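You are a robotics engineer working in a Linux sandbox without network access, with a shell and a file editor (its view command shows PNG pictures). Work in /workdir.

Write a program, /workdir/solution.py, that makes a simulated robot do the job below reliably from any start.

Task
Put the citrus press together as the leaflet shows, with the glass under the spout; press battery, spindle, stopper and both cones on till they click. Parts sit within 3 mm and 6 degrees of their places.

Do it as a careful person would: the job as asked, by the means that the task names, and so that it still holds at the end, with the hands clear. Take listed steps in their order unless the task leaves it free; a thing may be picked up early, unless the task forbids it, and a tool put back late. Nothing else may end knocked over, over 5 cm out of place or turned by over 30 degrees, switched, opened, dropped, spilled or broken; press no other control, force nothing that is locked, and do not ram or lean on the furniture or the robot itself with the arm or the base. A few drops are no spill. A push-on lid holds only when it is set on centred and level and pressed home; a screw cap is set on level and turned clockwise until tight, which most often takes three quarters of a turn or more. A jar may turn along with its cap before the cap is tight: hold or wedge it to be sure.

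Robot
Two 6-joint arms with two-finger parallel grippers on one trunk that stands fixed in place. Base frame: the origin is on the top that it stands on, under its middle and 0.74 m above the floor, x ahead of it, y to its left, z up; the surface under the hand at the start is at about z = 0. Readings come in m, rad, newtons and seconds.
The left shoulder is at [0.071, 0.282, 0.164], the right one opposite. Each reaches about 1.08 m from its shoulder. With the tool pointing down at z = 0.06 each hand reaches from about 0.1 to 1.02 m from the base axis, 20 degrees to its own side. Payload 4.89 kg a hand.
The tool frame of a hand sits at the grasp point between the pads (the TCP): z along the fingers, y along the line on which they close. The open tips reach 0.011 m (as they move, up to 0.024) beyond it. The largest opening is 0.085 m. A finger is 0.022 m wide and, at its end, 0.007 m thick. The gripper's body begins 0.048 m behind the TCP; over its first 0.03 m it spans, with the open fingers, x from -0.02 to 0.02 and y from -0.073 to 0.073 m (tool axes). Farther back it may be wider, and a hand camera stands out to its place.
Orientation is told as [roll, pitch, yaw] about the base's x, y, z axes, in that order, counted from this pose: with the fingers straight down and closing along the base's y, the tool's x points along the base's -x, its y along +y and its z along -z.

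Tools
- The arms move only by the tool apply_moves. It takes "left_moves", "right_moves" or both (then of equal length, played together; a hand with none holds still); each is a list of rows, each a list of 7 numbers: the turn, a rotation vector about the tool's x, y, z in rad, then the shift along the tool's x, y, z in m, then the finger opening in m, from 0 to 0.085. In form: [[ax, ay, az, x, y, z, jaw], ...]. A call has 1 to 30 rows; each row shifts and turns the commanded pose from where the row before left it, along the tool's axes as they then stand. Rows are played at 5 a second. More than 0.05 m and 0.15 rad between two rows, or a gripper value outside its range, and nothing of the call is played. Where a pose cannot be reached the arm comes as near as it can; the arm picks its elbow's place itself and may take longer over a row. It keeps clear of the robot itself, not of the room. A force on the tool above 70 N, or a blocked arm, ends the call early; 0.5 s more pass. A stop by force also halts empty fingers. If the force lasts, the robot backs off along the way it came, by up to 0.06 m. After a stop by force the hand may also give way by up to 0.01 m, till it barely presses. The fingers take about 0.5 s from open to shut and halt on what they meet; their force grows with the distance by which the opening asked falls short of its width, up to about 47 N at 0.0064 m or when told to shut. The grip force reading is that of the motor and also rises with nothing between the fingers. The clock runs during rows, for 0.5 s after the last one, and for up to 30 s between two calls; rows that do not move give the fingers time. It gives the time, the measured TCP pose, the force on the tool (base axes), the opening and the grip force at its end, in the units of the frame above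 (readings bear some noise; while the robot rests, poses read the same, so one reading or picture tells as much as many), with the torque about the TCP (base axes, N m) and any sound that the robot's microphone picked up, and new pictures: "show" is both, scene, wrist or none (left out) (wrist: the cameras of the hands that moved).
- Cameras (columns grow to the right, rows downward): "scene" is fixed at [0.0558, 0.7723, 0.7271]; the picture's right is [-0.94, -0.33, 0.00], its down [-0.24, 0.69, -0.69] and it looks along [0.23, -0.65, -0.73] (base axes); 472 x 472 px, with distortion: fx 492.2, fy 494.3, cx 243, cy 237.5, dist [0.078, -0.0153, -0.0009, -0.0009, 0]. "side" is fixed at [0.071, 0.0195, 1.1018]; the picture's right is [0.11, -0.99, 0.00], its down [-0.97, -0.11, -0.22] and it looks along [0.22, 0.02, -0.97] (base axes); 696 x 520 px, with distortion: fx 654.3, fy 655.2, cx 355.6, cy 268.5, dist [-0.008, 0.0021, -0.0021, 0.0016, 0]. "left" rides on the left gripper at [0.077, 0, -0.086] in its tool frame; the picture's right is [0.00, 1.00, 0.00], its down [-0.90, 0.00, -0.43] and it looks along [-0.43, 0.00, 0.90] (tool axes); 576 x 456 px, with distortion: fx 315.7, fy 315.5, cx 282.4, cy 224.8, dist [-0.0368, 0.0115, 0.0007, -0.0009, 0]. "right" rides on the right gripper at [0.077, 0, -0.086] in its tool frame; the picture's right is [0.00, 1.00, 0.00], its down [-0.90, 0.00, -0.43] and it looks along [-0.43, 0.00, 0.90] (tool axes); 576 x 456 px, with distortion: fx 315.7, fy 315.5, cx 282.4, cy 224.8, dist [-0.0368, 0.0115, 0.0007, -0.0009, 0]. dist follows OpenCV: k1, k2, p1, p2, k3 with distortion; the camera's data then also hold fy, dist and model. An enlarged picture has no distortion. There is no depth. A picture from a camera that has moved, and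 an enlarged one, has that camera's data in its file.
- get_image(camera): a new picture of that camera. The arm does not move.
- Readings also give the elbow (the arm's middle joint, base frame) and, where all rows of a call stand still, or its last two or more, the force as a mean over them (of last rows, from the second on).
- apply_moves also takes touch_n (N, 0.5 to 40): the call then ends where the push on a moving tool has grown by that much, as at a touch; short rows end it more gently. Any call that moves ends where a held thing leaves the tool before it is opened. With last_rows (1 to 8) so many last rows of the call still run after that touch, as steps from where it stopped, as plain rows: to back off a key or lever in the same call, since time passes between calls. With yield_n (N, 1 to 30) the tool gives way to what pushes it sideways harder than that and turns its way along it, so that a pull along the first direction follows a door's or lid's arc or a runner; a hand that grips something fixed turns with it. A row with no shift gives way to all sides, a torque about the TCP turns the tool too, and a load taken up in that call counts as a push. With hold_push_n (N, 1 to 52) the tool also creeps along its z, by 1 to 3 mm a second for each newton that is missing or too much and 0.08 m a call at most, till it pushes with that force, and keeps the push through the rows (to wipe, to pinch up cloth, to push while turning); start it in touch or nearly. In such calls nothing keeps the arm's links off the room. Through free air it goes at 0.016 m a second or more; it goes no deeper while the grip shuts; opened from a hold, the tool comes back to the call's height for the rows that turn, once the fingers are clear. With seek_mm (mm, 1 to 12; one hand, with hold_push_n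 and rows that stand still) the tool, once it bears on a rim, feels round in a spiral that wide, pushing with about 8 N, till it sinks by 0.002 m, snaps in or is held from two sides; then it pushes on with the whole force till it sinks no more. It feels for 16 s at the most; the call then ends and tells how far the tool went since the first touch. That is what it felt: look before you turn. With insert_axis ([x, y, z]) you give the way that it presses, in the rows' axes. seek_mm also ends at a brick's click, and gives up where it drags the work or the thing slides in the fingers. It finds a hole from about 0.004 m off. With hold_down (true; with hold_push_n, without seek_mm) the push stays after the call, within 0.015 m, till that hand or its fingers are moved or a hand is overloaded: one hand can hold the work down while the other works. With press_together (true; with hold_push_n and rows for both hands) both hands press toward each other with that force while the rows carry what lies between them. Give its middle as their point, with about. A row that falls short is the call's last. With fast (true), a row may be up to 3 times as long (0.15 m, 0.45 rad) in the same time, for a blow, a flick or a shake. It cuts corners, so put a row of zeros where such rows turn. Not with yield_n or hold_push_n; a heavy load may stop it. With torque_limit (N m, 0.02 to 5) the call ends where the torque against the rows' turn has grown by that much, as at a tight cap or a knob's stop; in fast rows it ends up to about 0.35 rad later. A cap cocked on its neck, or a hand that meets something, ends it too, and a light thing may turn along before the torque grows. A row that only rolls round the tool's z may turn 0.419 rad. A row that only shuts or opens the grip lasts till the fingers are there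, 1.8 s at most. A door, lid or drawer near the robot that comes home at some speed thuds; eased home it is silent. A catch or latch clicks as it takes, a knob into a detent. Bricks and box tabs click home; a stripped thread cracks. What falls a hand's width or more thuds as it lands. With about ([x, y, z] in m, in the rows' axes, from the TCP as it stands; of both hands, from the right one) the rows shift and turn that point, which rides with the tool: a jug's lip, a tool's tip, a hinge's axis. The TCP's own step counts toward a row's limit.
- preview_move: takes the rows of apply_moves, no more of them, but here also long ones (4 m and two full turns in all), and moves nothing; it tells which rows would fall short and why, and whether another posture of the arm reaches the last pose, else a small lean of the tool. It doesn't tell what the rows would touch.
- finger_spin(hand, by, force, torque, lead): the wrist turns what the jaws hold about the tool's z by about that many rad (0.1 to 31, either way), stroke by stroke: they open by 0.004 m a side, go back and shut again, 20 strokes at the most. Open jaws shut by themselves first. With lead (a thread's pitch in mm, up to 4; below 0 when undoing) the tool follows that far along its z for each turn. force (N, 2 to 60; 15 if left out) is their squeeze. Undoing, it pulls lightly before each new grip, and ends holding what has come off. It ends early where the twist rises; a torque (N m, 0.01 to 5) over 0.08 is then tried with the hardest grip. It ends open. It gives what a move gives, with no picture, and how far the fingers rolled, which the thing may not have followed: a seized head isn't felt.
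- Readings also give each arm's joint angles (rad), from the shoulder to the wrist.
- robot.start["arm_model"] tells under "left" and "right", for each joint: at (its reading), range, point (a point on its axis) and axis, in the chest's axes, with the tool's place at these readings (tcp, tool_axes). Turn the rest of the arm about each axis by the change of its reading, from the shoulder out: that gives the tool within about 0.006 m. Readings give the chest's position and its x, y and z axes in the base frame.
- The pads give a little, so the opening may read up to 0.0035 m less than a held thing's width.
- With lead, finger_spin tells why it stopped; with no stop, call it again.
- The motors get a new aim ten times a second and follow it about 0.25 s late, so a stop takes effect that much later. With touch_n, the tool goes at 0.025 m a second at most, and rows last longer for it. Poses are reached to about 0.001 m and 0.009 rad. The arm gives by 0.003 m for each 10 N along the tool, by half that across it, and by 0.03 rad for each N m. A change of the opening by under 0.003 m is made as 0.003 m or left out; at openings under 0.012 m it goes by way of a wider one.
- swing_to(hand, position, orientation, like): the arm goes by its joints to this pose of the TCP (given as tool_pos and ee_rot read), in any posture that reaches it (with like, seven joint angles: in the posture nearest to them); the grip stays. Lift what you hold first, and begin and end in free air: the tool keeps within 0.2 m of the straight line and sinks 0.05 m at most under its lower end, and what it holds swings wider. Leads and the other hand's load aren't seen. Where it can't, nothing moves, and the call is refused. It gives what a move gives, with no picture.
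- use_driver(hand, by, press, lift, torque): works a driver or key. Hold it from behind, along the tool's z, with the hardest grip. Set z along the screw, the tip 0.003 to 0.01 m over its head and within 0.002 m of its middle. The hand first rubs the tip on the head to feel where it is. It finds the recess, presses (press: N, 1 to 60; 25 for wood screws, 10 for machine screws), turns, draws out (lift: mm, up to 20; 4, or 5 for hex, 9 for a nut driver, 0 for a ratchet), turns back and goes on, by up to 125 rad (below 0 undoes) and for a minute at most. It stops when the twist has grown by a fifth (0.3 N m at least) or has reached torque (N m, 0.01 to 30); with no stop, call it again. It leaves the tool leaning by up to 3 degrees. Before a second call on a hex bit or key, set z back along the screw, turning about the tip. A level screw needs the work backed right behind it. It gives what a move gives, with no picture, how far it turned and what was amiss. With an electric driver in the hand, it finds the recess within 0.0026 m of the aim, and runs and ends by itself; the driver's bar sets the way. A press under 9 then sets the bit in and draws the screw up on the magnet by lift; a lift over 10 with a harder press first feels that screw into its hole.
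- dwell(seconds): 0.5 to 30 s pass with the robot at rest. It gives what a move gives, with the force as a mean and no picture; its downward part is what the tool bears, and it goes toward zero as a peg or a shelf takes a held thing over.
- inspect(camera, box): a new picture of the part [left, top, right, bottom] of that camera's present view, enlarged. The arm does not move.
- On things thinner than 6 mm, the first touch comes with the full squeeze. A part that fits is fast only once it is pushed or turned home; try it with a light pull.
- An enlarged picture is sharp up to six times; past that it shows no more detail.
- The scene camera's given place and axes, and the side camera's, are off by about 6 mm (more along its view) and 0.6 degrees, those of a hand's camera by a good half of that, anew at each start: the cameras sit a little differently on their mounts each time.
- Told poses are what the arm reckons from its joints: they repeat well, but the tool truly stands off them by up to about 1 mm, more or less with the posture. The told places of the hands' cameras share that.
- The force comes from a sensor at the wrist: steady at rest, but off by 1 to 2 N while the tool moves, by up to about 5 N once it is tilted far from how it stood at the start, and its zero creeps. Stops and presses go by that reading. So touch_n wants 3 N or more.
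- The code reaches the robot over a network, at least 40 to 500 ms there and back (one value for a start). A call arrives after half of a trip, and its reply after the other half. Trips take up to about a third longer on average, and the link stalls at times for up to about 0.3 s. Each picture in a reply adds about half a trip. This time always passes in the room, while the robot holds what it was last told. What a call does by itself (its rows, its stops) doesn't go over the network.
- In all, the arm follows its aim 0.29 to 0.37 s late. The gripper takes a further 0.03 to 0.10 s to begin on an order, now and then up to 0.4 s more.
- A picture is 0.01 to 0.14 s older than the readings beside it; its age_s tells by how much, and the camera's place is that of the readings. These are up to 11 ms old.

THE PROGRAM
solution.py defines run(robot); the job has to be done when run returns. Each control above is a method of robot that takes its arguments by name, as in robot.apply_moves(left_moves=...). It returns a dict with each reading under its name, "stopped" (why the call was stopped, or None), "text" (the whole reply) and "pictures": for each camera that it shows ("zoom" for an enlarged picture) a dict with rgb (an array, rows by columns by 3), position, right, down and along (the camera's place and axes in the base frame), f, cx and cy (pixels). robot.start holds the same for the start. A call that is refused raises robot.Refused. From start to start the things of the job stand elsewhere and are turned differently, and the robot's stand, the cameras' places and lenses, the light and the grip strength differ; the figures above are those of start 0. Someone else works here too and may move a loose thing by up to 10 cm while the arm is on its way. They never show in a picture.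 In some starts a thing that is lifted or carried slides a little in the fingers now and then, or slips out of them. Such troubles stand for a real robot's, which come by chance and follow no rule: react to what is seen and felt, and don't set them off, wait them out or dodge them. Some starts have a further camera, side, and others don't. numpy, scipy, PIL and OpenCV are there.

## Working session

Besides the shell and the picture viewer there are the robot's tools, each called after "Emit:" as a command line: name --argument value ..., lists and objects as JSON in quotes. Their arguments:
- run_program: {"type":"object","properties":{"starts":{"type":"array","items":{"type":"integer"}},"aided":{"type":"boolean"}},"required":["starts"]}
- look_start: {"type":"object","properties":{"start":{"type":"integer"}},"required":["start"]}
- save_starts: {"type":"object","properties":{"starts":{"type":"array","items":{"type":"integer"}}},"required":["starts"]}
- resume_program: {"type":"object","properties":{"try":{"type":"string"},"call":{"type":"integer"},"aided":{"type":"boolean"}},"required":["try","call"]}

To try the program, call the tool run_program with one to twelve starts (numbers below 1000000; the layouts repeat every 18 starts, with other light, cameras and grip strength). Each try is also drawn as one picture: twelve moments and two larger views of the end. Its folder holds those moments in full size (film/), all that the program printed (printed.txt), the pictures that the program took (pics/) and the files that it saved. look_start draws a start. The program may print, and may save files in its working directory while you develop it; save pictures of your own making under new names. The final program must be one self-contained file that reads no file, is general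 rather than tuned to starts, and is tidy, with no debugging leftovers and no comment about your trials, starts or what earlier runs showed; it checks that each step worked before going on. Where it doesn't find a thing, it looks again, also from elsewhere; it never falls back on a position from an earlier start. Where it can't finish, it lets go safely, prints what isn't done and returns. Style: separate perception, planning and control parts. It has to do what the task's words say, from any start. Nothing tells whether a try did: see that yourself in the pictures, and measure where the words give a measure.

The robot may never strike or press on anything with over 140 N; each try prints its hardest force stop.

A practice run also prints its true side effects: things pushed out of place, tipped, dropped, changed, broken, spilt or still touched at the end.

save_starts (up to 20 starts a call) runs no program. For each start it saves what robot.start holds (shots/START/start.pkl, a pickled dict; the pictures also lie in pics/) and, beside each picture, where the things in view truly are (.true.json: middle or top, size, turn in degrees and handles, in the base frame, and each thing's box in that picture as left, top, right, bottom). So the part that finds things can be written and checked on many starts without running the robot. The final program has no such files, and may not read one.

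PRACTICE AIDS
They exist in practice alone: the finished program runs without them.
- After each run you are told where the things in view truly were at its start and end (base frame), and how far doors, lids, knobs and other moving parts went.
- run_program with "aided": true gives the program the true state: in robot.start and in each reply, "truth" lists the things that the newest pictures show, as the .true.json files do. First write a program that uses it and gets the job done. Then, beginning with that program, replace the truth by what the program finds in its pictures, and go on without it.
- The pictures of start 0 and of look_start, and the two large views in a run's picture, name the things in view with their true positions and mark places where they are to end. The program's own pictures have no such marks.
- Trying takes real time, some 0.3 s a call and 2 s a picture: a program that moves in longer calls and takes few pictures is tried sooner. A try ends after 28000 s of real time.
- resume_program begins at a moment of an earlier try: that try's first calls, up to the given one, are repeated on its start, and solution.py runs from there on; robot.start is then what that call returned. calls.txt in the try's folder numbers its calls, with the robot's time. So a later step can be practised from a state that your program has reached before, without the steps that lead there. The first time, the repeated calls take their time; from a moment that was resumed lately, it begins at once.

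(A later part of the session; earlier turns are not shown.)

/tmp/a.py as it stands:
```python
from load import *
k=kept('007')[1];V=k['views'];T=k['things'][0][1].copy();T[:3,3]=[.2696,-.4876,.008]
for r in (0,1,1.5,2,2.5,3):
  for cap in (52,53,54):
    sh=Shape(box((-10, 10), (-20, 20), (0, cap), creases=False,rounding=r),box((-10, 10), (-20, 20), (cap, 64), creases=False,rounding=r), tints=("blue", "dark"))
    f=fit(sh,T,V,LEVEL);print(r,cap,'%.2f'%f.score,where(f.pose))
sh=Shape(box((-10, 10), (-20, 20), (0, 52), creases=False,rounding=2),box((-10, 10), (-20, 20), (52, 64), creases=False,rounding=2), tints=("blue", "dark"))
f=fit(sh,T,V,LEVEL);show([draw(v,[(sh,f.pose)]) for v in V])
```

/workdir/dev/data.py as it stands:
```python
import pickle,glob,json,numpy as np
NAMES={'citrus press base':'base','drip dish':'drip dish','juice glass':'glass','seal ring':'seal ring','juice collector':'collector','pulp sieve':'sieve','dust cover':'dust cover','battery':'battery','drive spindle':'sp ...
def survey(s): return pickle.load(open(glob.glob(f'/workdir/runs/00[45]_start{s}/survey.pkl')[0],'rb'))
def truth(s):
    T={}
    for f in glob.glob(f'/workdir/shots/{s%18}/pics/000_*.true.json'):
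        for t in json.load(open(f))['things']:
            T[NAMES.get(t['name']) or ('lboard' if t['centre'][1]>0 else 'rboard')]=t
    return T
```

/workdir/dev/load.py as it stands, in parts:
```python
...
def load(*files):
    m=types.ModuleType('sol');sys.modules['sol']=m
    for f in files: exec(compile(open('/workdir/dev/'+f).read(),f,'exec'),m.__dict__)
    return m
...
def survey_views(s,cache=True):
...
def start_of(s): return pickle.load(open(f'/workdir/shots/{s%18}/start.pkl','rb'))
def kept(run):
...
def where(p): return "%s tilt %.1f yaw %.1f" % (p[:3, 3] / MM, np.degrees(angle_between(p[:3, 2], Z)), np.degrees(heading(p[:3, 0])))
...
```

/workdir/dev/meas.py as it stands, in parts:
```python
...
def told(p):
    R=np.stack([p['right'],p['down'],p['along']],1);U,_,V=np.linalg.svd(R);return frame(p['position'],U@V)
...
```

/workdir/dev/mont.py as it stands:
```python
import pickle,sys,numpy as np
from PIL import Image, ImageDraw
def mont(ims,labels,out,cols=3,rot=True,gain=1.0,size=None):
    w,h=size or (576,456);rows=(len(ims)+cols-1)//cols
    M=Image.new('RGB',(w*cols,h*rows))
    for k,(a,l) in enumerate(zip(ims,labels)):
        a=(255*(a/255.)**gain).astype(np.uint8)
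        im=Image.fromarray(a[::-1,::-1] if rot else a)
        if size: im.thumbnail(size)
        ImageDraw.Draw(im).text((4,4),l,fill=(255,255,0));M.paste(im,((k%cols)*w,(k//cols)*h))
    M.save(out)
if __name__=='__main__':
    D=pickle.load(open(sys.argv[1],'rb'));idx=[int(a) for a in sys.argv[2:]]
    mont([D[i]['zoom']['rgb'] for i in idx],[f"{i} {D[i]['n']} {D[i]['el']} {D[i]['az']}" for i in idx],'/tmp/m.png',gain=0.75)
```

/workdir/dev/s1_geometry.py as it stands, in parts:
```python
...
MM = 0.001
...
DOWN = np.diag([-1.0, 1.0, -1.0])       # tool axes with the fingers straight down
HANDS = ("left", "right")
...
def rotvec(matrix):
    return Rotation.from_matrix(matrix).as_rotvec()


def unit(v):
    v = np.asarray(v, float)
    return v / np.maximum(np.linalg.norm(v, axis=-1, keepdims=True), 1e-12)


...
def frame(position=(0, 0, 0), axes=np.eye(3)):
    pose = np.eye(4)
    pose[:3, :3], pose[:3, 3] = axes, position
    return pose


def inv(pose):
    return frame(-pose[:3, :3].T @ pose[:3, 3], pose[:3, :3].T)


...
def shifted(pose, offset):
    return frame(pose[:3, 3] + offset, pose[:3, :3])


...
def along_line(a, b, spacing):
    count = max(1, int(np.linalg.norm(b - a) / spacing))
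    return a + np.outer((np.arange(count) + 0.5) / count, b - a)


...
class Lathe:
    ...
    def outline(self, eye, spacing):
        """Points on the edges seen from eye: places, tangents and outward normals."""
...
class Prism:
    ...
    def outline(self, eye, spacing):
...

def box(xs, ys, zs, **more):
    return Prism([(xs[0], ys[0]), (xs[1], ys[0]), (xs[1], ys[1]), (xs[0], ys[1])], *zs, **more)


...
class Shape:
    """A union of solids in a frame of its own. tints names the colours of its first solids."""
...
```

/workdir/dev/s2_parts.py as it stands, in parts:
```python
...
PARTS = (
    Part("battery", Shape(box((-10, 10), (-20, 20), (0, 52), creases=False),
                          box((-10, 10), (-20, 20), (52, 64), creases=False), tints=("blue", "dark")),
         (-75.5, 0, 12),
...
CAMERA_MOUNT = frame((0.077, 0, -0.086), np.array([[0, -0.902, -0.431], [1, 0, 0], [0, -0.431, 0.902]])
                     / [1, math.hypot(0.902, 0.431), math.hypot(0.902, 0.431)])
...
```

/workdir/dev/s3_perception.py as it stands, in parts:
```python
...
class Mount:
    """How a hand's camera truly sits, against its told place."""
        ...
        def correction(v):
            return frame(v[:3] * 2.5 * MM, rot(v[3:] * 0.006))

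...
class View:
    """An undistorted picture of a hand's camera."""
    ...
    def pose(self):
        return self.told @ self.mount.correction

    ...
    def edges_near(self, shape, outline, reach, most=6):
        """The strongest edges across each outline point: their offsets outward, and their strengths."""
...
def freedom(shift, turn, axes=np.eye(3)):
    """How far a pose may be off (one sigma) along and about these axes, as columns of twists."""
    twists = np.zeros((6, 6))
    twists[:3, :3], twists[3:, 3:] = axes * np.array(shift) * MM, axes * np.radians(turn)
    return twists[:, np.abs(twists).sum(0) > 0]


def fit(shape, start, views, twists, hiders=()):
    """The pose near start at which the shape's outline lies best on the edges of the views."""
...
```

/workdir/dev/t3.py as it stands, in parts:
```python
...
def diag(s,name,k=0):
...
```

View /tmp/m.png

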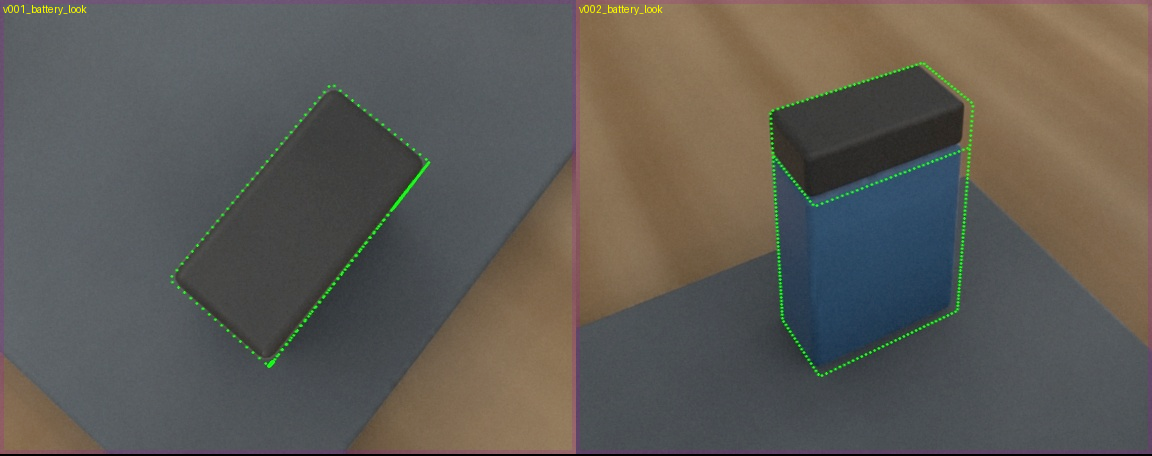

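```bash
cd /workdir/dev && echo $PYTHONPATH; cat > r <<'E'
#!/bin/bash
cd /workdir/dev; OMP_NUM_THREADS=1 PYTHONPATH=/workdir/dev:$PYTHONPATH python3 "$@"
E
chmod +x r; ./r /tmp/a.py
```

```text
0 52 0.26 [ 268.97 -488.71    6.33] tilt 0.0 yaw 90.6
0 53 0.26 [ 268.68 -488.56    3.78] tilt 0.0 yaw 90.5
0 54 0.29 [ 268.71 -488.65    3.93] tilt 0.0 yaw 90.4
1 52 0.35 [ 268.88 -489.31    4.63] tilt 0.0 yaw 91.1
1 53 0.31 [ 268.99 -488.84    4.03] tilt 0.0 yaw 90.2
1 54 0.30 [ 269.05 -488.62    3.83] tilt 0.0 yaw 90.0
1.5 52 0.45 [ 268.97 -489.23    4.29] tilt 0.0 yaw 90.6
1.5 53 0.46 [ 269.04 -489.11    4.  ] tilt 0.0 yaw 90.7
1.5 54 0.36 [ 269.12 -488.94    3.82] tilt 0.0 yaw 91.0
2 52 0.56 [ 269.09 -489.03    4.49] tilt 0.0 yaw 90.3
2 53 0.49 [ 269.15 -488.95    4.23] tilt 0.0 yaw 90.4
2 54 0.45 [ 269.13 -489.      4.43] tilt 0.0 yaw 90.3
2.5 52 0.49 [ 269.45 -488.62    4.92] tilt 0.0 yaw 90.0
2.5 53 0.40 [ 269.4  -488.63    4.64] tilt 0.0 yaw 90.0
2.5 54 0.40 [ 269.44 -488.62    4.97] tilt 0.0 yaw 90.0
3 52 0.45 [ 269.56 -488.45    5.19] tilt 0.0 yaw 90.2
3 53 0.38 [ 269.54 -488.47    5.24] tilt 0.0 yaw 90.2
3 54 0.38 [ 269.58 -488.47    5.37] tilt 0.0 yaw 90.3
```

View /tmp/m.png

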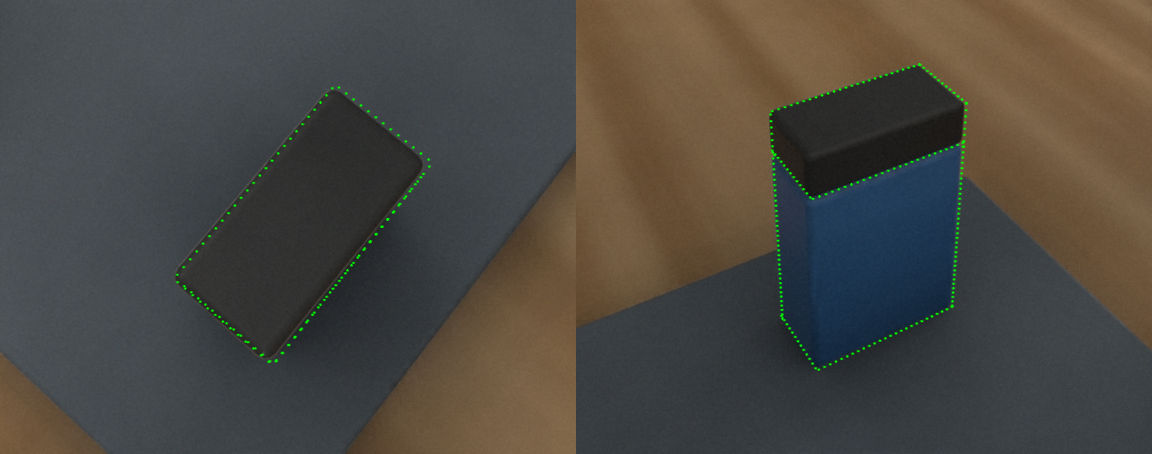

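```bash
cd /workdir/dev && sed -i 's/Shape(box((-10, 10), (-20, 20), (0, 52), creases=False),/Shape(box((-10, 10), (-20, 20), (0, 52), creases=False, rounding=2),/; s/box((-10, 10), (-20, 20), (52, 64), creases=False), tints=("blue", "dark")),/box((-10, 10), (-20, 20), (52, 64), creases=False, rounding=2), tints=("blue", "dark")),/' s2_parts.py && cat > /tmp/a.py <<'E'
from load import *
import pickle
# cache SIFT matches for all surveys
def matches(views):
    finder, matcher = cv2.SIFT_create(2500, contrastThreshold=0.012), cv2.BFMatcher()
    F=[]
    for v in views:
        p,c=finder.detectAndCompute(cv2.cvtColor(v.rgb,cv2.COLOR_RGB2GRAY),v.open_area)
        px=np.array([q.pt for q in p])-0.25
        F.append((v,np.c_[(px-v.centre)/v.focal,np.ones(len(px))],c))
    P=[]
    for k,(a,ra,ca) in enumerate(F):
        for j,(b,rb,cb) in enumerate(F[:k]):
            f=[m for m,n in matcher.knnMatch(ca,cb,2) if m.distance<0.75*n.distance]
            if len(f)>=6: P.append((k,j,a.told,b.told,ra[[m.queryIdx for m in f]],rb[[m.trainIdx for m in f]]))
    return P
D={}
for s in range(18,36):
    V=survey_views(s)
    for h in HANDS:
        vs=[v for v in V if v.h==h];D[s,h]=(matches(vs),vs[0].mount.correction)
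pickle.dump(D,open('/tmp/matches.pkl','wb'))
def meet(c,a,b,ra,rb):
    a,b=a@c,b@c;ra,rb=ra@a[:3,:3].T,rb@b[:3,:3].T
    L=np.linalg.inv(np.stack([ra,-rb,unit(np.cross(ra,rb))],2))@(b[:3,3]-a[:3,3])
    return L[:,2]/MM,(a[:3,3]+ra*L[:,:1])/MM
for (s,h),(P,c) in D.items():
    m,p=map(np.concatenate,zip(*[meet(c,*q[2:]) for q in P]))
    ok=np.abs(m)<1;t=ok&(np.abs(p[:,2])<4.5)
    print(s,h,'n',ok.sum(),t.sum(),'miss %.2f'%np.median(np.abs(m[np.abs(m)<3])),'table z %.2f +- %.2f'%(np.median(p[t,2]),p[t,2].std()),c[:3,3]/MM,np.degrees(rotvec(c[:3,:3])))
E
./r /tmp/a.py; python3 -c "
from PIL import Image
im=Image.open('/workdir/shots/11/pics/000_right.png');im.resize((1152,912),Image.LANCZOS).save('/tmp/m.png')"
```

```text
18 left n 372 46 miss 0.48 table z -0.82 +- 2.39 [-1.81 -0.34 -1.11] [ 0.33 -0.35 -0.05]
18 right n 170 21 miss 0.57 table z 0.31 +- 1.80 [-3.12 -1.11  1.02] [-0.36 -0.04  0.29]
19 left n 325 24 miss 0.57 table z -0.04 +- 2.59 [-1.9   0.56  4.27] [-0.    0.29  0.15]
19 right n 142 17 miss 0.64 table z -1.70 +- 1.67 [-1.02 -2.16 -9.47] [-0.36  0.3  -0.01]
20 left n 244 25 miss 0.46 table z 1.15 +- 2.65 [ 1.39 -0.2   2.17] [-0.34  0.33 -0.45]
20 right n 225 15 miss 0.58 table z 1.77 +- 2.18 [-1.61  1.56 -2.3 ] [-0.35 -0.09 -0.01]
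21 left n 286 31 miss 0.51 table z -0.41 +- 2.05 [-0.8  -1.17  2.07] [-0.24 -0.13  0.37]
21 right n 139 21 miss 0.63 table z 1.32 +- 1.65 [ 1.86 -2.05  5.15] [-0.03 -0.21  0.19]
22 left n 515 46 miss 0.37 table z 0.40 +- 2.36 [ 1.38 -3.15 -1.5 ] [ 0.2  -0.05  0.2 ]
22 right n 280 27 miss 0.47 table z 1.31 +- 2.00 [ 3.54  1.89 -1.99] [-0.04  0.5   0.1 ]
23 left n 311 43 miss 0.48 table z 0.66 +- 2.60 [-2.64  3.51  2.56] [-0.   -0.    0.01]
23 right n 175 29 miss 0.50 table z 0.52 +- 2.18 [ 1.78 -0.16 -5.52] [-0.04  0.23 -0.16]
24 left n 377 50 miss 0.47 table z -0.35 +- 2.12 [ 0.19  1.73 -0.24] [-0.27  0.43  0.17]
24 right n 139 29 miss 0.53 table z 0.81 +- 2.19 [  0.7   -3.35 -10.66] [-0.23  0.24 -0.03]
25 left n 238 40 miss 0.50 table z 0.62 +- 2.09 [ 0.88  4.47 -1.5 ] [-0.12  0.35 -0.17]
25 right n 203 16 miss 0.60 table z -0.27 +- 1.69 [-0.29  0.45  3.82] [-0.22 -0.19 -0.06]
26 left n 233 31 miss 0.44 table z -1.02 +- 2.63 [-0.98  2.89  0.81] [-0.41  0.17 -0.2 ]
26 right n 245 32 miss 0.64 table z 0.02 +- 1.82 [ 0.63 -1.9  -0.05] [-0.14  0.02 -0.02]
27 left n 344 74 miss 0.51 table z -0.03 +- 2.23 [-0.24 -2.57 -6.01] [0.08 0.1  0.12]
27 right n 153 20 miss 0.77 table z 0.52 +- 2.03 [-0.22 -2.69 -5.41] [-0.28  0.17 -0.14]
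28 left n 351 66 miss 0.63 table z 0.42 +- 2.15 [-3.94 -1.95  4.42] [-0.44 -0.16  0.44]
28 right n 151 45 miss 0.77 table z -0.07 +- 2.39 [ 1.28 -2.06  9.25] [-0.08  0.04  0.09]
29 left n 270 24 miss 0.66 table z 1.62 +- 2.33 [ 0.43 -0.09  1.47] [-0.23  0.19  0.26]
29 right n 299 20 miss 0.48 table z 1.95 +- 2.46 [ 1.99  2.27 -5.34] [ 0.17 -0.06 -0.1 ]
30 left n 437 81 miss 0.49 table z 0.41 +- 2.01 [1.25 2.14 3.6 ] [-0.39 -0.15 -0.12]
30 right n 149 26 miss 0.57 table z -0.73 +- 2.30 [-3.96  0.26  2.82] [-0.22 -0.25 -0.01]
31 left n 401 40 miss 0.53 table z 0.72 +- 2.35 [ 0.19 -3.63  7.22] [-0.26 -0.1  -0.05]
31 right n 383 31 miss 0.43 table z 0.76 +- 1.96 [ 0.64 -1.91  4.49] [0.26 0.01 0.03]
32 left n 285 43 miss 0.58 table z 0.18 +- 2.25 [-0.81  1.82  1.08] [ 0.01  0.17 -0.  ]
32 right n 134 35 miss 0.51 table z -0.02 +- 2.24 [-0.15 -0.1   0.13] [0.54 0.23 0.25]
33 left n 434 41 miss 0.49 table z 1.25 +- 2.41 [0.38 1.62 2.99] [-0.3  -0.1  -0.01]
33 right n 207 32 miss 0.51 table z 0.24 +- 2.51 [-0.09 -6.4  -3.4 ] [-0.03 -0.26  0.13]
34 left n 199 33 miss 0.70 table z 0.80 +- 2.45 [-0.42  4.84 -1.32] [ 0.19  0.21 -0.26]
34 right n 251 34 miss 0.57 table z -0.65 +- 2.38 [-2.13  0.22 -1.93] [-0.22 -0.48 -0.29]
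35 left n 248 34 miss 0.43 table z -0.15 +- 2.32 [ 2.08 -2.36  0.65] [ 0.09 -0.15  0.12]
35 right n 139 36 miss 0.65 table z 0.58 +- 1.82 [-2.17 -3.05  3.49] [0.09 0.01 0.  ]
```

View /tmp/m.png

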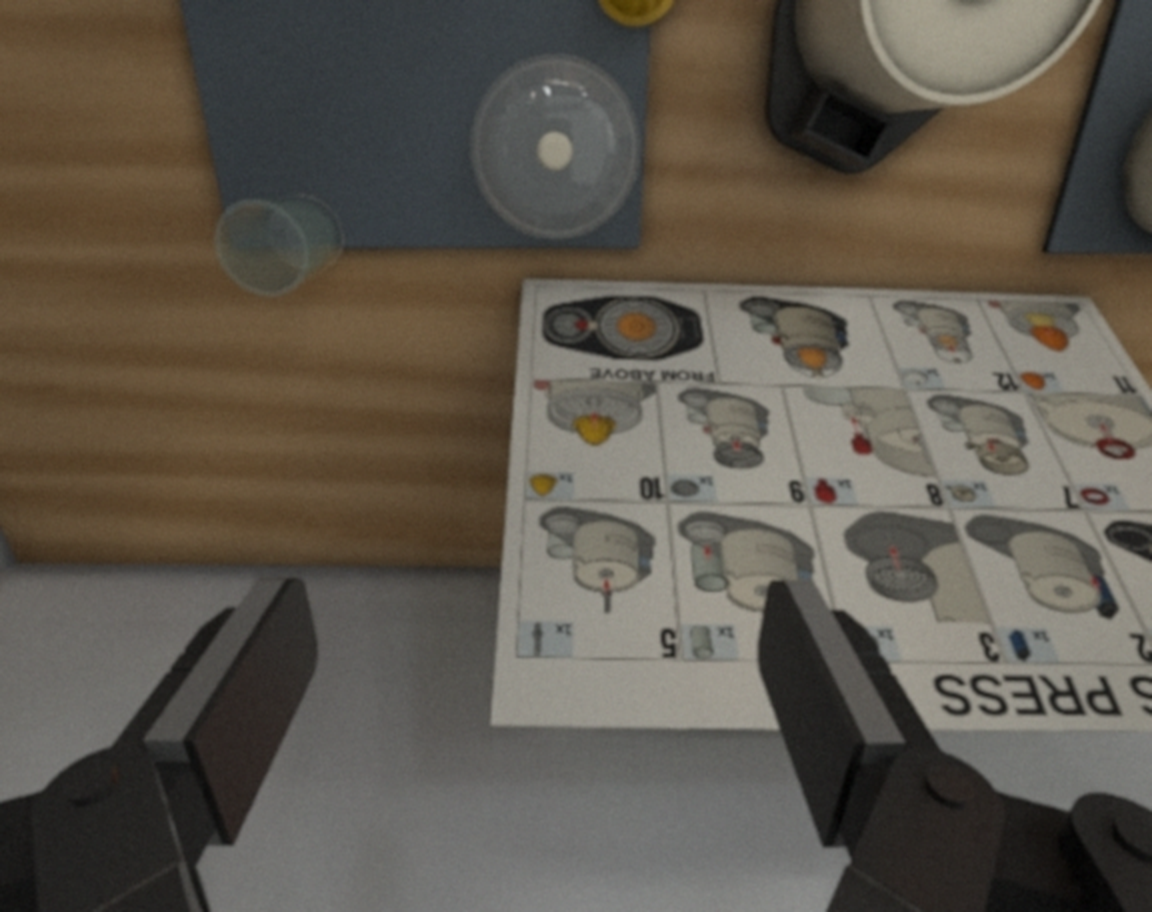

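```bash
cd /workdir/dev && cat ../runs/004_start18/pics/000_left.json; python3 - <<'E'
import pickle
s=pickle.load(open('/workdir/shots/0/start.pkl','rb'))
print({k:(v.shape if hasattr(v,'shape') else v) for k,v in s['pictures']['left'].items()})
E
cat > /tmp/a.py <<'E'
from load import *
D=pickle.load(open('/tmp/matches.pkl','rb'))
def start_view(s,h):
    d=glob.glob(f'/workdir/runs/00[45]_start{s}')[0];j=json.load(open(f'{d}/pics/000_{h}.json'))
    im=cv2.imread(f'{d}/pics/000_{h}.png')[...,::-1]
    K=np.array([[j['f'],0,j['cx']],[0,j['fy'],j['cy']],[0,0,1]]);K2=K.copy();K2[1,1]=j['f']
    im=cv2.undistort(im,K,np.array(j['dist']),None,K2)
    m=Mount();m.correction=D[s,h][1]
    c=CAMERA_MOUNT
    v=View(dict(rgb=im,f=j['f'],cx=j['cx'],cy=j['cy'],right=c[:3,0],down=c[:3,1],along=c[:3,2],position=c[:3,3]),m,frame(),0.085)
    v.open_area=np.pad(np.full((448,568),255,np.uint8),4);return v
def pads(half=42.6,thick=7.5,tip=11.,length=37.5,w=11.):
    return Shape(*[box((-w,w),sorted((s*half,s*(half+thick))),(tip-length,tip)) for s in (1,-1)])
if __name__=='__main__':
    ims=[]
    for s in (18,19,29):
        v=start_view(s,'right');f=fit(pads(),frame(),[v],freedom((1.5,1.5,1.5),(.1,.1,.1)));print(f.score,where(f.pose))
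        im=cv2.resize(v.rgb,None,fx=3,fy=3,interpolation=cv2.INTER_CUBIC);im=np.uint8(255*(im/255)**.6)
        for p in v.outline(pads(),f.pose,0.0015).pixels: cv2.circle(im,(int((p[0]*3+1)*8),int((p[1]*3+1)*8)),8,(0,255,0),-1,cv2.LINE_AA,3)
        ims.append(im[800:1330,100:1600])
    cv2.imwrite('/tmp/m.png',np.vstack(ims)[...,::-1])
E
cp /tmp/a.py fing.py; ./r /tmp/a.py
```

```text
{"position": [0.4454, 0.4882, 0.3729], "right": [-0.0038, 1.0, 0.002], "down": [0.9022, 0.0026, 0.4312], "along": [0.4312, 0.0035, -0.9022], "f": 315.7, "cx": 282.4, "cy": 224.8, "fy": 315.5, "dist": [-0.0368, 0.0115, 0.0007, -0.0009, 0], "model": "radial", "age_s": 0.115}{'position': (3,), 'right': (3,), 'down': (3,), 'along': (3,), 'f': 315.7, 'cx': 282.4, 'cy': 224.8, 'fy': 315.5, 'dist': (5,), 'model': 'radial', 'age_s': 0.029, 'rgb': (456, 576, 3)}
0.4511015018557109 [ 1.03 -0.98  0.41] tilt 0.0 yaw 0.0
0.4110803619031676 [ 1.8   0.26 -0.35] tilt 0.0 yaw -0.0
0.42727749676494214 [-1.36  0.35 -1.08] tilt 0.0 yaw -0.0
```

View /tmp/m.png

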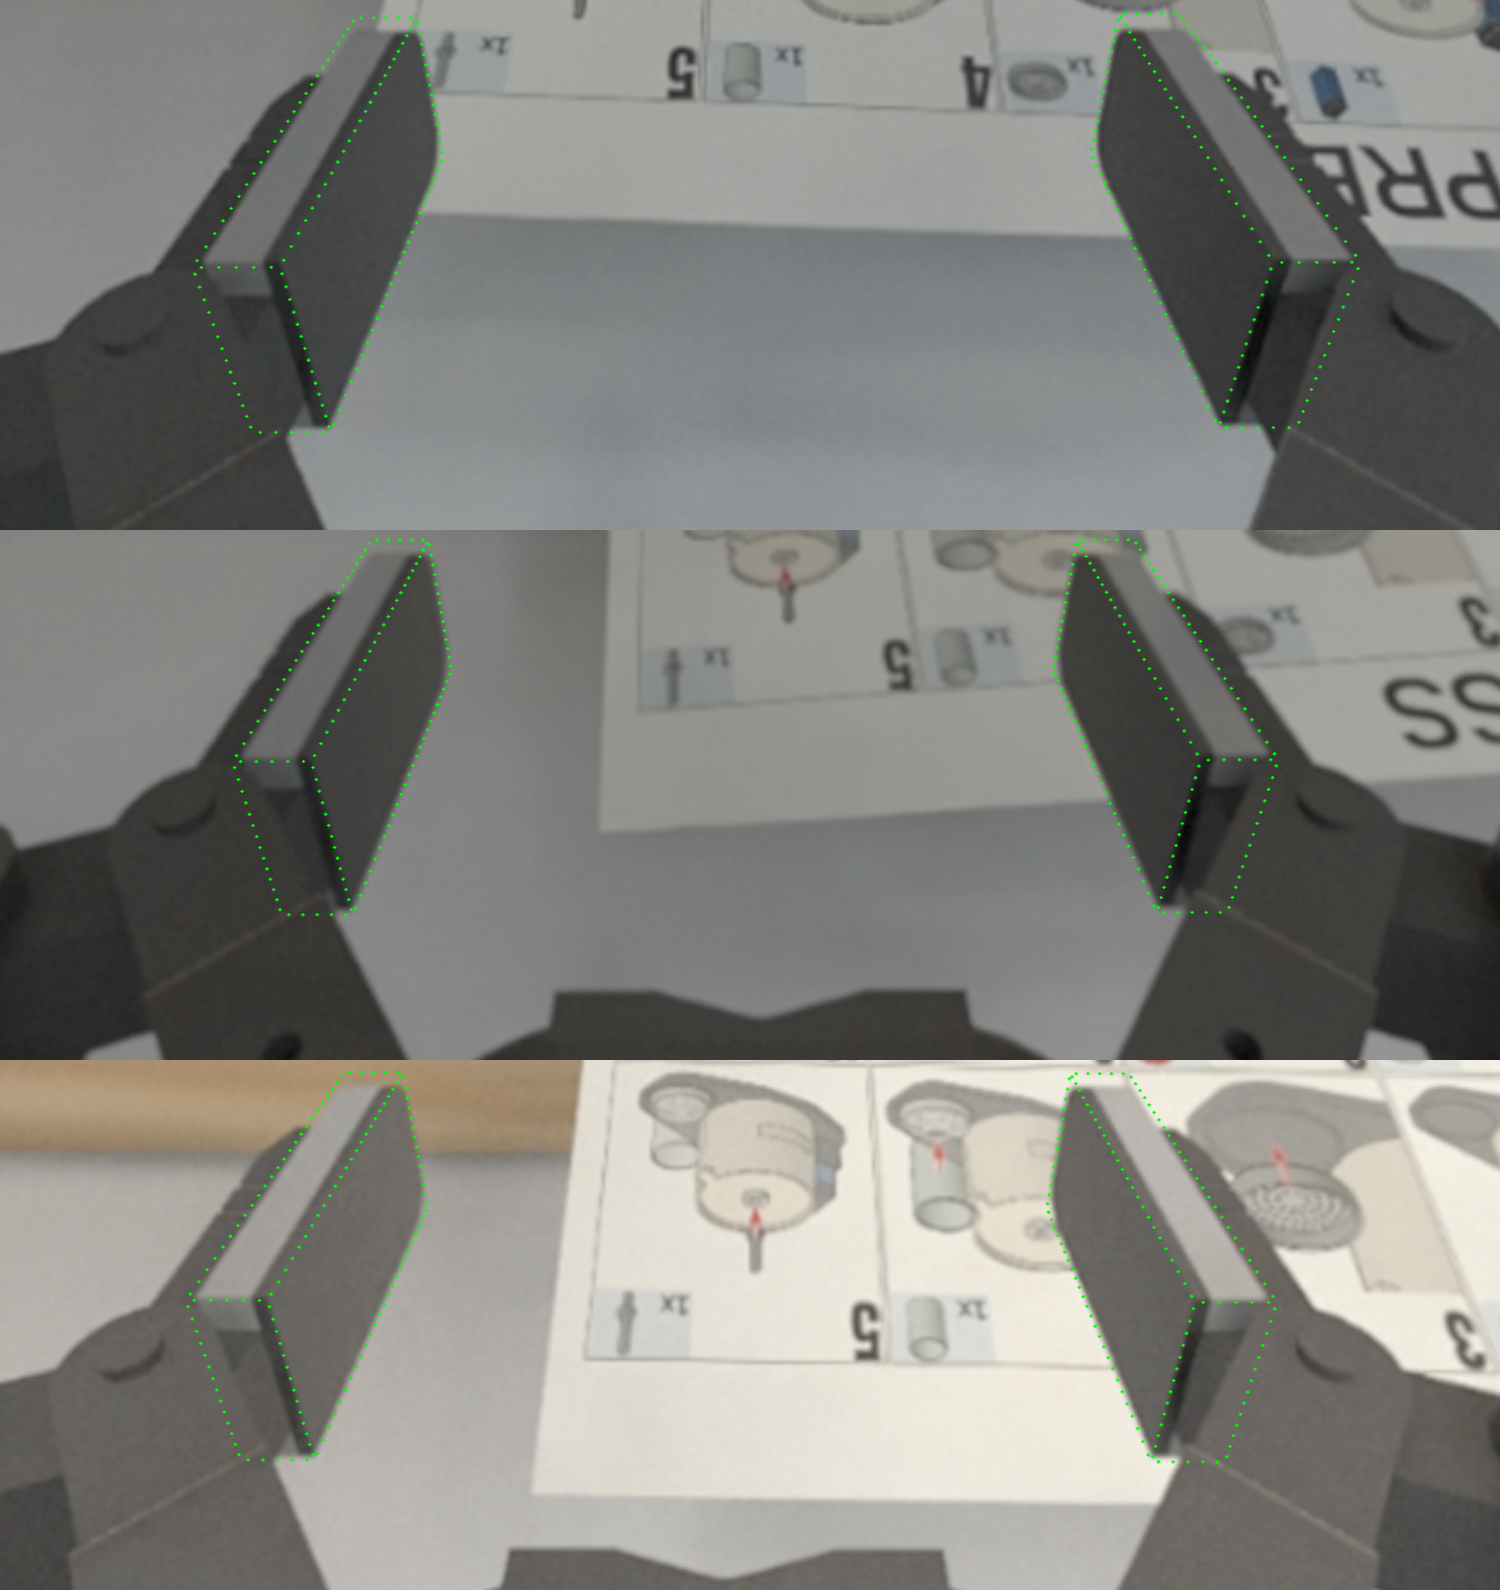

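```bash
cd /workdir/dev && python3 - <<'E'
s=open('s1_geometry.py').read()
s=s.replace('''def box(xs, ys, zs, **more):''','''class Lines:
    """Straight edges, each from one point to another (mm), that always show and hide nothing."""

    def __init__(self, *ends):
        self.ends = np.array(ends, float) * MM

    def outline(self, eye, spacing):
        runs = [along_line(a, b, spacing) for a, b in self.ends]
        tangents = np.repeat(unit(self.ends[:, 1] - self.ends[:, 0]), [len(run) for run in runs], 0)
        return np.concatenate(runs), tangents, 0 * tangents

    def hides(self, points, eye):
        return np.zeros(len(points), bool)

    def corners(self):
        return self.ends.reshape(-1, 3)


def box(xs, ys, zs, **more):''')
open('s1_geometry.py','w').write(s)
E
cat > /tmp/a.py <<'E'
from fing import *
def pads(p,half=42.55):
    a,b,back,tip,far,h,back2=p;L=[]
    for s in (1,-1):
        L+=[((11,s*(half+a),back+1),(11,s*(half+a),7)),((11,s*(half+b),back+1),(11,s*(half+b),7)),
            ((11,s*(half+a+.7),back),(11,s*(half+b-.7),back)),((far,s*(half+h),back+1),(far,s*(half+h),7)),((-6,s*(half+h),tip),(6,s*(half+h),tip))]
    return Shape(Lines(*L))
keys=list(D);V=[start_view(*k) for k in keys]
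p=np.array([1.2,7.5,-26.5,11,-11,0,0.]);T=[frame()]*len(V)
tw=freedom((2,2,2),(.05,.05,.05))
for it in range(8):
    sh=pads(p);F=[fit(sh,t,[v],tw if it==0 else freedom((.5,.5,.5),(.03,.03,.03))) for v,t in zip(V,T)];T=[frame(f.pose[:3,3]) for f in F]
    A=[];r=[]
    for i,(v,t) in enumerate(zip(V,T)):
        o=v.outline(sh,t,0.001);off,st=v.edges_near(sh,o,0.7*MM);k=(st[:,0]>.3)&(np.abs(off[:,0])<.6*MM)
        # jacobian by finite differences of the ends
        cnt=[len(along_line(a,b,0.001)) for a,b in sh.solids[0].ends]
        if sum(cnt)!=len(off): continue
        J=np.zeros((len(off),5+3*len(V)))
        for j in range(5):
            q=p.copy();q[j]+=.01;d=np.repeat((pads(q).solids[0].ends-sh.solids[0].ends).mean(1),cnt,0)/.01/MM
            J[:,j]=(d*o.outward).sum(1)
        J[:,5+3*i:8+3*i]=o.outward;A.append(J[k]);r.append(off[k,0]/MM)
    A=np.concatenate(A);r=np.concatenate(r);w=np.r_[[1,1,1,1,1],[.01]*(3*len(V))]*3
    x=np.linalg.solve(A.T@A+np.diag(w),A.T@r);p[:5]+=x[:5];T=[shifted(t,x[5+3*i:8+3*i]*MM) for i,t in enumerate(T)]
    P=np.array([t[:3,3] for t in T])/MM
    print(it,p,'score %.2f min %.2f'%(np.mean([f.score for f in F]),min(f.score for f in F)),'res %.3f'%(r-A@x).std(),'mean',P.mean(0),'std',P.std(0))
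print(np.c_[P,P@CAMERA_MOUNT[:3,:3]].round(1).tolist())
E
./r /tmp/a.py
```

```text
0 [  1.44   6.65 -26.32  10.77 -10.66   0.     0.  ] score 0.58 min 0.53 res 0.059 mean [ 0.87 -0.04 -0.08] std [0.97 0.46 1.19]
1 [  1.42   6.62 -26.34  10.8  -10.67   0.     0.  ] score 0.91 min 0.86 res 0.066 mean [ 0.88 -0.04 -0.08] std [0.97 0.46 1.18]
2 [  1.41   6.6  -26.35  10.81 -10.7    0.     0.  ] score 0.91 min 0.86 res 0.066 mean [ 0.9  -0.04 -0.09] std [0.97 0.46 1.18]
3 [  1.4    6.59 -26.36  10.81 -10.72   0.     0.  ] score 0.91 min 0.86 res 0.066 mean [ 0.92 -0.04 -0.1 ] std [0.97 0.46 1.18]
4 [  1.38   6.57 -26.37  10.82 -10.73   0.     0.  ] score 0.91 min 0.86 res 0.066 mean [ 0.94 -0.04 -0.1 ] std [0.97 0.46 1.18]
5 [  1.37   6.56 -26.38  10.83 -10.75   0.     0.  ] score 0.91 min 0.86 res 0.066 mean [ 0.95 -0.04 -0.11] std [0.97 0.46 1.18]
6 [  1.37   6.55 -26.39  10.83 -10.76   0.     0.  ] score 0.91 min 0.86 res 0.066 mean [ 0.96 -0.04 -0.11] std [0.97 0.46 1.18]
7 [  1.36   6.55 -26.39  10.84 -10.77   0.     0.  ] score 0.91 min 0.86 res 0.066 mean [ 0.97 -0.04 -0.12] std [0.97 0.46 1.18]
[[0.3, -0.2, -1.2, -0.2, 0.2, -1.2], [1.6, -1.0, 0.1, -1.0, -1.5, -0.6], [1.2, -0.1, 0.3, -0.1, -1.2, -0.3], [2.4, 0.3, -0.7, 0.3, -1.9, -1.7], [1.0, -0.2, 0.3, -0.2, -1.0, -0.2], [0.4, 0.3, 1.0, 0.3, -0.8, 0.7], [1.4, -0.1, -0.3, -0.1, -1.1, -0.9], [0.6, -0.5, -0.6, -0.5, -0.3, -0.8], [0.6, 0.2, -0.5, 0.2, -0.3, -0.7], [1.0, 0.5, 0.7, 0.5, -1.2, 0.2], [0.6, 0.1, -0.3, 0.1, -0.4, -0.6], [0.7, 0.4, 0.1, 0.4, -0.7, -0.2], [1.0, -0.6, -0.5, -0.6, -0.7, -0.9], [4.7, -0.5, -1.0, -0.5, -3.8, -3.0], [-0.0, 0.9, 0.4, 0.9, -0.1, 0.3], [2.0, 0.2, -3.4, 0.2, -0.3, -3.9], [1.4, -0.2, -0.2, -0.2, -1.2, -0.8], [1.7, 0.6, 1.0, 0.6, -2.0, 0.1], [1.1, -0.2, 0.1, -0.2, -1.1, -0.4], [1.2, -0.0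, -1.4, -0.0, -0.4, -1.8], [1.7, -0.8, 1.4, -0.8, -2.1, 0.5], [0.3, 0.1, 2.7, 0.1, -1.5, 2.3], [1.1, -0.2, -0.8, -0.2, -0.7, -1.2], [-0.8, 0.4, -1.4, 0.4, 1.3, -0.9], [0.7, 0.1, 0.8, 0.1, -1.0, 0.5], [0.9, 0.2, 1.9, 0.2, -1.6, 1.3], [0.4, 0.3, -0.3, 0.3, -0.2, -0.4], [-0.5, 0.2, -0.1, 0.2, 0.5, 0.2], [0.2, 0.1, -0.4, 0.1, -0.0, -0.5], [-0.1, -0.2, 0.3, -0.2, -0.1, 0.3], [0.8, 0.1, -0.5, 0.1, -0.5, -0.8], [1.2, -0.1, 1.3, -0.1, -1.7, 0.7], [0.8, -1.6, -3.3, -1.6, 0.7, -3.3], [2.6, 0.5, -0.8, 0.5, -2.0, -1.8], [0.9, -0.1, 0.4, -0.1, -1.0, -0.1], [-0.3, -0.1, 0.8, -0.1, -0.1, 0.8]]
```

```bash
cd /workdir/dev && cat > /tmp/a.py <<'E'
from fing import *
for s in (18,25,29):
    V=survey_views(s);R=np.array([inv(v.tool)@v.told for v in V]);print(R[:,:3,3].mean(0)/MM,R[:,:3,3].std(0)/MM,np.degrees(np.mean([rotvec(CAMERA_MOUNT[:3,:3].T@r[:3,:3]) for r in R],0)))
p=[1.36,6.55,-26.39,10.84,-10.8]
def pads(p,half=42.55):
    a,b,back,tip,far=p;L=[]
    for s in (1,-1):
        L+=[((11,s*(half+a),back+1),(11,s*(half+a),7)),((11,s*(half+b),back+1),(11,s*(half+b),7)),
            ((11,s*(half+a+.7),back),(11,s*(half+b-.7),back)),((far,s*half,back+1),(far,s*half,7)),((-6,s*half,tip),(6,s*half,tip))]
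    return Shape(Lines(*L))
P=[];C=[]
for k in D:
    v=start_view(*k);C.append(np.r_[v.mount.correction[:3,3]/MM,np.degrees(rotvec(v.mount.correction[:3,:3]))]);v.mount.correction=frame()
    f=fit(pads(p),frame(),[v],freedom((2.5,2.5,4.5),(.35,.35,.35),CAMERA_MOUNT[:3,:3]));P.append(np.r_[f.pose[:3,3]/MM,f.score])
P=np.array(P);print(P.mean(0),P.std(0),np.sort(P[:,3]));print(np.mean(C,0),np.std(C,0))
E
./r /tmp/a.py
```

```text
[ 76.63  -0.22 -85.76] [0.67 0.64 0.37] [ 0.06  0.14 -0.14]
[ 76.24  -0.14 -85.61] [0.73 0.69 0.46] [ 0.08 -0.01  0.08]
[ 76.93   0.49 -85.48] [0.79 0.49 0.46] [ 0.03  0.03 -0.  ]
[ 0.77  0.06 -0.2   0.89] [2.76 1.78 3.71 0.08] [0.42 0.86 0.86 0.87 0.87 0.87 0.87 0.88 0.88 0.89 0.89 0.9  0.9  0.9  0.9  0.9  0.9  0.9  0.9  0.91 0.91 0.92 0.92 0.92 0.92 0.92 0.92 0.93 0.93 0.93 0.93 0.93 0.94
 0.94 0.94 0.94]
[-0.21 -0.34  0.16 -0.1   0.03  0.02] [1.71 2.45 4.28 0.23 0.23 0.18]
```

```bash
cd /workdir/dev && cat > /tmp/a.py <<'E'
from load import *
V=[v for k in kept('007') for v in k['views']]
R=np.array([inv(v.tool)@v.told for v in V]);print(R[:,:3,3]/MM);print(np.degrees(np.mean([rotvec(CAMERA_MOUNT[:3,:3].T@r[:3,:3]) for r in R],0)))
E
./r /tmp/a.py; cat ../runs/007_start29/pics/040_zoom.json
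```

```text
[[ 77.08   1.23 -84.81]
 [ 78.21  -0.22 -85.23]
 [ 76.03   0.55 -84.98]
 [ 76.73   1.22 -84.64]
 [ 77.23   1.15 -85.45]
 [ 78.09  -0.57 -85.6 ]
 [ 76.94   0.87 -85.9 ]
 [ 76.16   0.2  -85.57]
 [ 77.35   0.07 -86.16]
 [ 76.65   0.75 -85.86]
 [ 76.66   0.91 -85.89]
 [ 76.37  -0.49 -85.91]
 [ 75.93   0.41 -85.7 ]
 [ 77.65  -0.11 -86.21]]
[ 0.05  0.01 -0.01]
{"position": [0.2559, -0.4983, 0.2484], "right": [-0.6411, 0.7674, 0.0041], "down": [0.732, 0.6099, 0.3036], "along": [0.2305, 0.1976, -0.9528], "f": 1144.2, "cx": 294.4, "cy": 475.3, "age_s": 0.03}
```

```bash
cd /workdir/dev && cat > /tmp/a.py <<'E'
from load import *
R=[]
for s in range(18):
    st=start_of(s)
    for h in HANDS:
        T=frame(st[h+'_tool_pos'],Rotation.from_euler('xyz',st[h+'_ee_rot']).as_matrix()@DOWN);p=st['pictures'][h]
        v=View(p,None,T,.085);r=inv(T)@v.told;R.append(np.r_[r[:3,3]/MM,np.degrees(rotvec(CAMERA_MOUNT[:3,:3].T@r[:3,:3]))])
print(np.mean(R,0).round(3).tolist(),np.std(R,0));print(np.array(R)[:6])
E
./r /tmp/a.py; head -c 1500 ../runs/007_start29/calls.txt; tail -5 ../runs/007_start29/calls.txt
```

```text
[76.913, 0.098, -85.477, 0.05, 0.002, 0.007] [0.78 0.59 0.61 0.07 0.06 0.05]
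[[ 75.9    0.1  -85.4   -0.02  -0.01  -0.03]
 [ 76.3   -0.3  -85.9    0.02   0.01  -0.04]
 [ 77.8    0.7  -85.2    0.03  -0.1   -0.04]
 [ 77.     0.75 -86.1    0.06  -0.09   0.  ]
 [ 77.47   0.2  -85.25   0.     0.06   0.02]
 [ 77.     0.4  -85.8    0.07   0.05  -0.02]]
1 1.5 s apply_moves
2 2.9 s apply_moves
3 5.2 s apply_moves
4 7.1 s apply_moves
5 9.0 s apply_moves
6 9.2 s inspect
7 12.2 s apply_moves
8 12.4 s inspect
9 17.4 s apply_moves
10 17.6 s inspect
11 21.1 s apply_moves
12 21.2 s inspect
13 23.6 s apply_moves
14 23.9 s inspect
15 27.2 s apply_moves
16 27.4 s inspect
17 31.4 s apply_moves
18 33.3 s apply_moves
19 33.5 s inspect
20 36.5 s apply_moves
21 36.7 s inspect
22 41.7 s apply_moves
23 41.9 s inspect
24 45.3 s apply_moves
25 45.5 s inspect
26 48.4 s apply_moves
27 48.6 s inspect
28 52.0 s apply_moves
29 52.2 s inspect
30 85.0 s apply_moves
31 85.2 s inspect
32 90.5 s apply_moves
33 90.7 s inspect
29 52.2 s inspect
30 85.0 s apply_moves
31 85.2 s inspect
32 90.5 s apply_moves
33 90.7 s inspect
```

```bash
cd /workdir/dev && grep -n "T=" sv.py lib0.py | head; cat sv.py; cat > /tmp/a.py <<'E'
from load import *
for s in (18,19,25):
  print(s)
  for v in survey_views(s):
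    n=v.tool@CAMERA_MOUNT;print(v.h,(v.told-n)[:3,3]/MM,np.degrees(rotvec(v.told[:3,:3]@n[:3,:3].T)),v.tool[:3,3]/MM)
E
./r /tmp/a.py
```

```text
lib0.py:9:    T=np.eye(4); T[:3,:3]=R; T[:3,3]=p; return T
lib0.py:49:        s.r=r;s.T=pose_of(r,s.h);s.q=np.delete(np.array(r[s.h+'_joint angles']),2);return r
import pickle,sys
from mont import mont
D=pickle.load(open(sys.argv[1],'rb'))
print([d['p']['rgb'].shape for d in D][:1],D[0]['p']['f'])
mont([d['p']['rgb'] for d in D],[f"{i} {d['h']}" for i,d in enumerate(D)],'/tmp/m.png',cols=4,size=(480,380))
18
left [ 0.74 -0.6  -0.57] [ 0.12 -0.06  0.14] [342.5 259.9 382.1]
left [ 0.99 -1.04 -0.3 ] [0.23 0.03 0.18] [305.9 312.7 369.1]
left [ 0.38 -0.73 -0.73] [-0.04 -0.02  0.12] [309.8 136.7 351.7]
left [ 1.02 -1.55 -0.34] [ 0.29 -0.01  0.19] [478.4 260.3 348.4]
left [ 1.1  -0.15 -0.37] [-0.07  0.03  0.13] [308.9  -0.2 382.2]
left [ 0.72 -1.15 -0.9 ] [ 0.21 -0.14  0.21] [315.2 136.5 347.2]
right [ 0.13 -0.5  -0.15] [0.18 0.06 0.17] [ 342.6 -330.3  381.9]
right [-0.58 -0.51  0.05] [ 0.02 -0.07  0.15] [ 306.4 -382.7  368.9]
right [-0.11 -0.66  0.18] [ 0.21 -0.06  0.27] [ 309.1 -207.2  351.8]
right [ 0.21 -0.66 -0.17] [ 0.08 -0.02  0.17] [ 477.8 -330.   349.1]
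right [ 0.02 -0.72 -0.31] [0.15 0.05 0.23] [308.5  -0.5 383.2]
right [-0.38 -0.25  0.09] [-0.02 -0.02  0.18] [ 314.7 -136.6  348. ]
19
left [ 0.56 -0.97 -0.6 ] [-0.04  0.02 -0.15] [343.  259.8 382.1]
left [ 0.42 -1.25 -0.22] [ 0.03  0.01 -0.05] [305.9 313.1 368.6]
left [ 0.15 -0.77 -0.52] [-0.14  0.02 -0.13] [309.3 136.4 351.8]
left [ 0.77 -1.17 -1.34] [ 0.06  0.03 -0.13] [478.2 261.  349.3]
left [ 1.   -1.15 -0.47] [-0.13  0.11 -0.11] [309.    0.1 382.6]
left [ 0.47 -1.11 -0.9 ] [-0.01 -0.05 -0.06] [315.5 136.1 347.3]
right [ 0.72 -0.53 -1.72] [-0.09  0.01 -0.11] [ 342.7 -330.5  382.4]
right [-0.02 -0.05 -1.3 ] [-0.13  0.04 -0.13] [ 306.1 -383.4  368.9]
right [-0.18 -2.13 -0.84] [ 0.15 -0.01 -0.07] [ 309.4 -207.2  351.5]
right [-0.26 -0.6  -2.  ] [-0.08  0.01 -0.17] [ 478.3 -330.6  349.2]
right [ 0.83 -0.82 -1.39] [ 0.09  0.12 -0.05] [308.9  -0.3 382.3]
right [-0.06  0.3  -1.2 ] [-0.12  0.03 -0.08] [ 315.4 -136.7  347.1]
25
left [ 1.35  0.03 -1.07] [ 0.04 -0.04 -0.11] [342.4 260.1 382.4]
left [ 1.04 -0.38 -0.95] [ 0.06 -0.03 -0.03] [306.  312.8 369. ]
left [ 1.32  0.19 -0.53] [-0.1   0.01 -0.15] [309.3 136.3 352.3]
left [ 1.47 -0.4  -0.84] [ 0.16  0.04 -0.03] [478.  260.8 349.3]
left [ 2.1   0.43 -0.67] [-0.17  0.13 -0.11] [309.    0.1 383.2]
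left [ 1.09 -0.44 -1.1 ] [ 0.12 -0.03 -0.02] [315.3 136.2 348.1]
right [ 0.74 -0.77  0.03] [-0.04  0.07 -0.05] [ 342.4 -329.8  382.2]
right [ 0.55 -0.35 -0.44] [-0.08  0.03 -0.11] [ 306.1 -382.7  369.1]
right [ 0.52 -0.95 -0.12] [ 0.13  0.   -0.04] [ 309.1 -207.   352. ]
right [ 0.59 -0.29 -0.59] [ 0.05  0.05 -0.17] [ 478.4 -330.6  348.9]
right [ 1.03 -0.7   0.01] [ 0.15  0.11 -0.06] [308.5  -0.1 382.9]
right [ 0.39 -0.46  0.29] [-0.14  0.03 -0.09] [ 315.4 -136.4  347. ]
```

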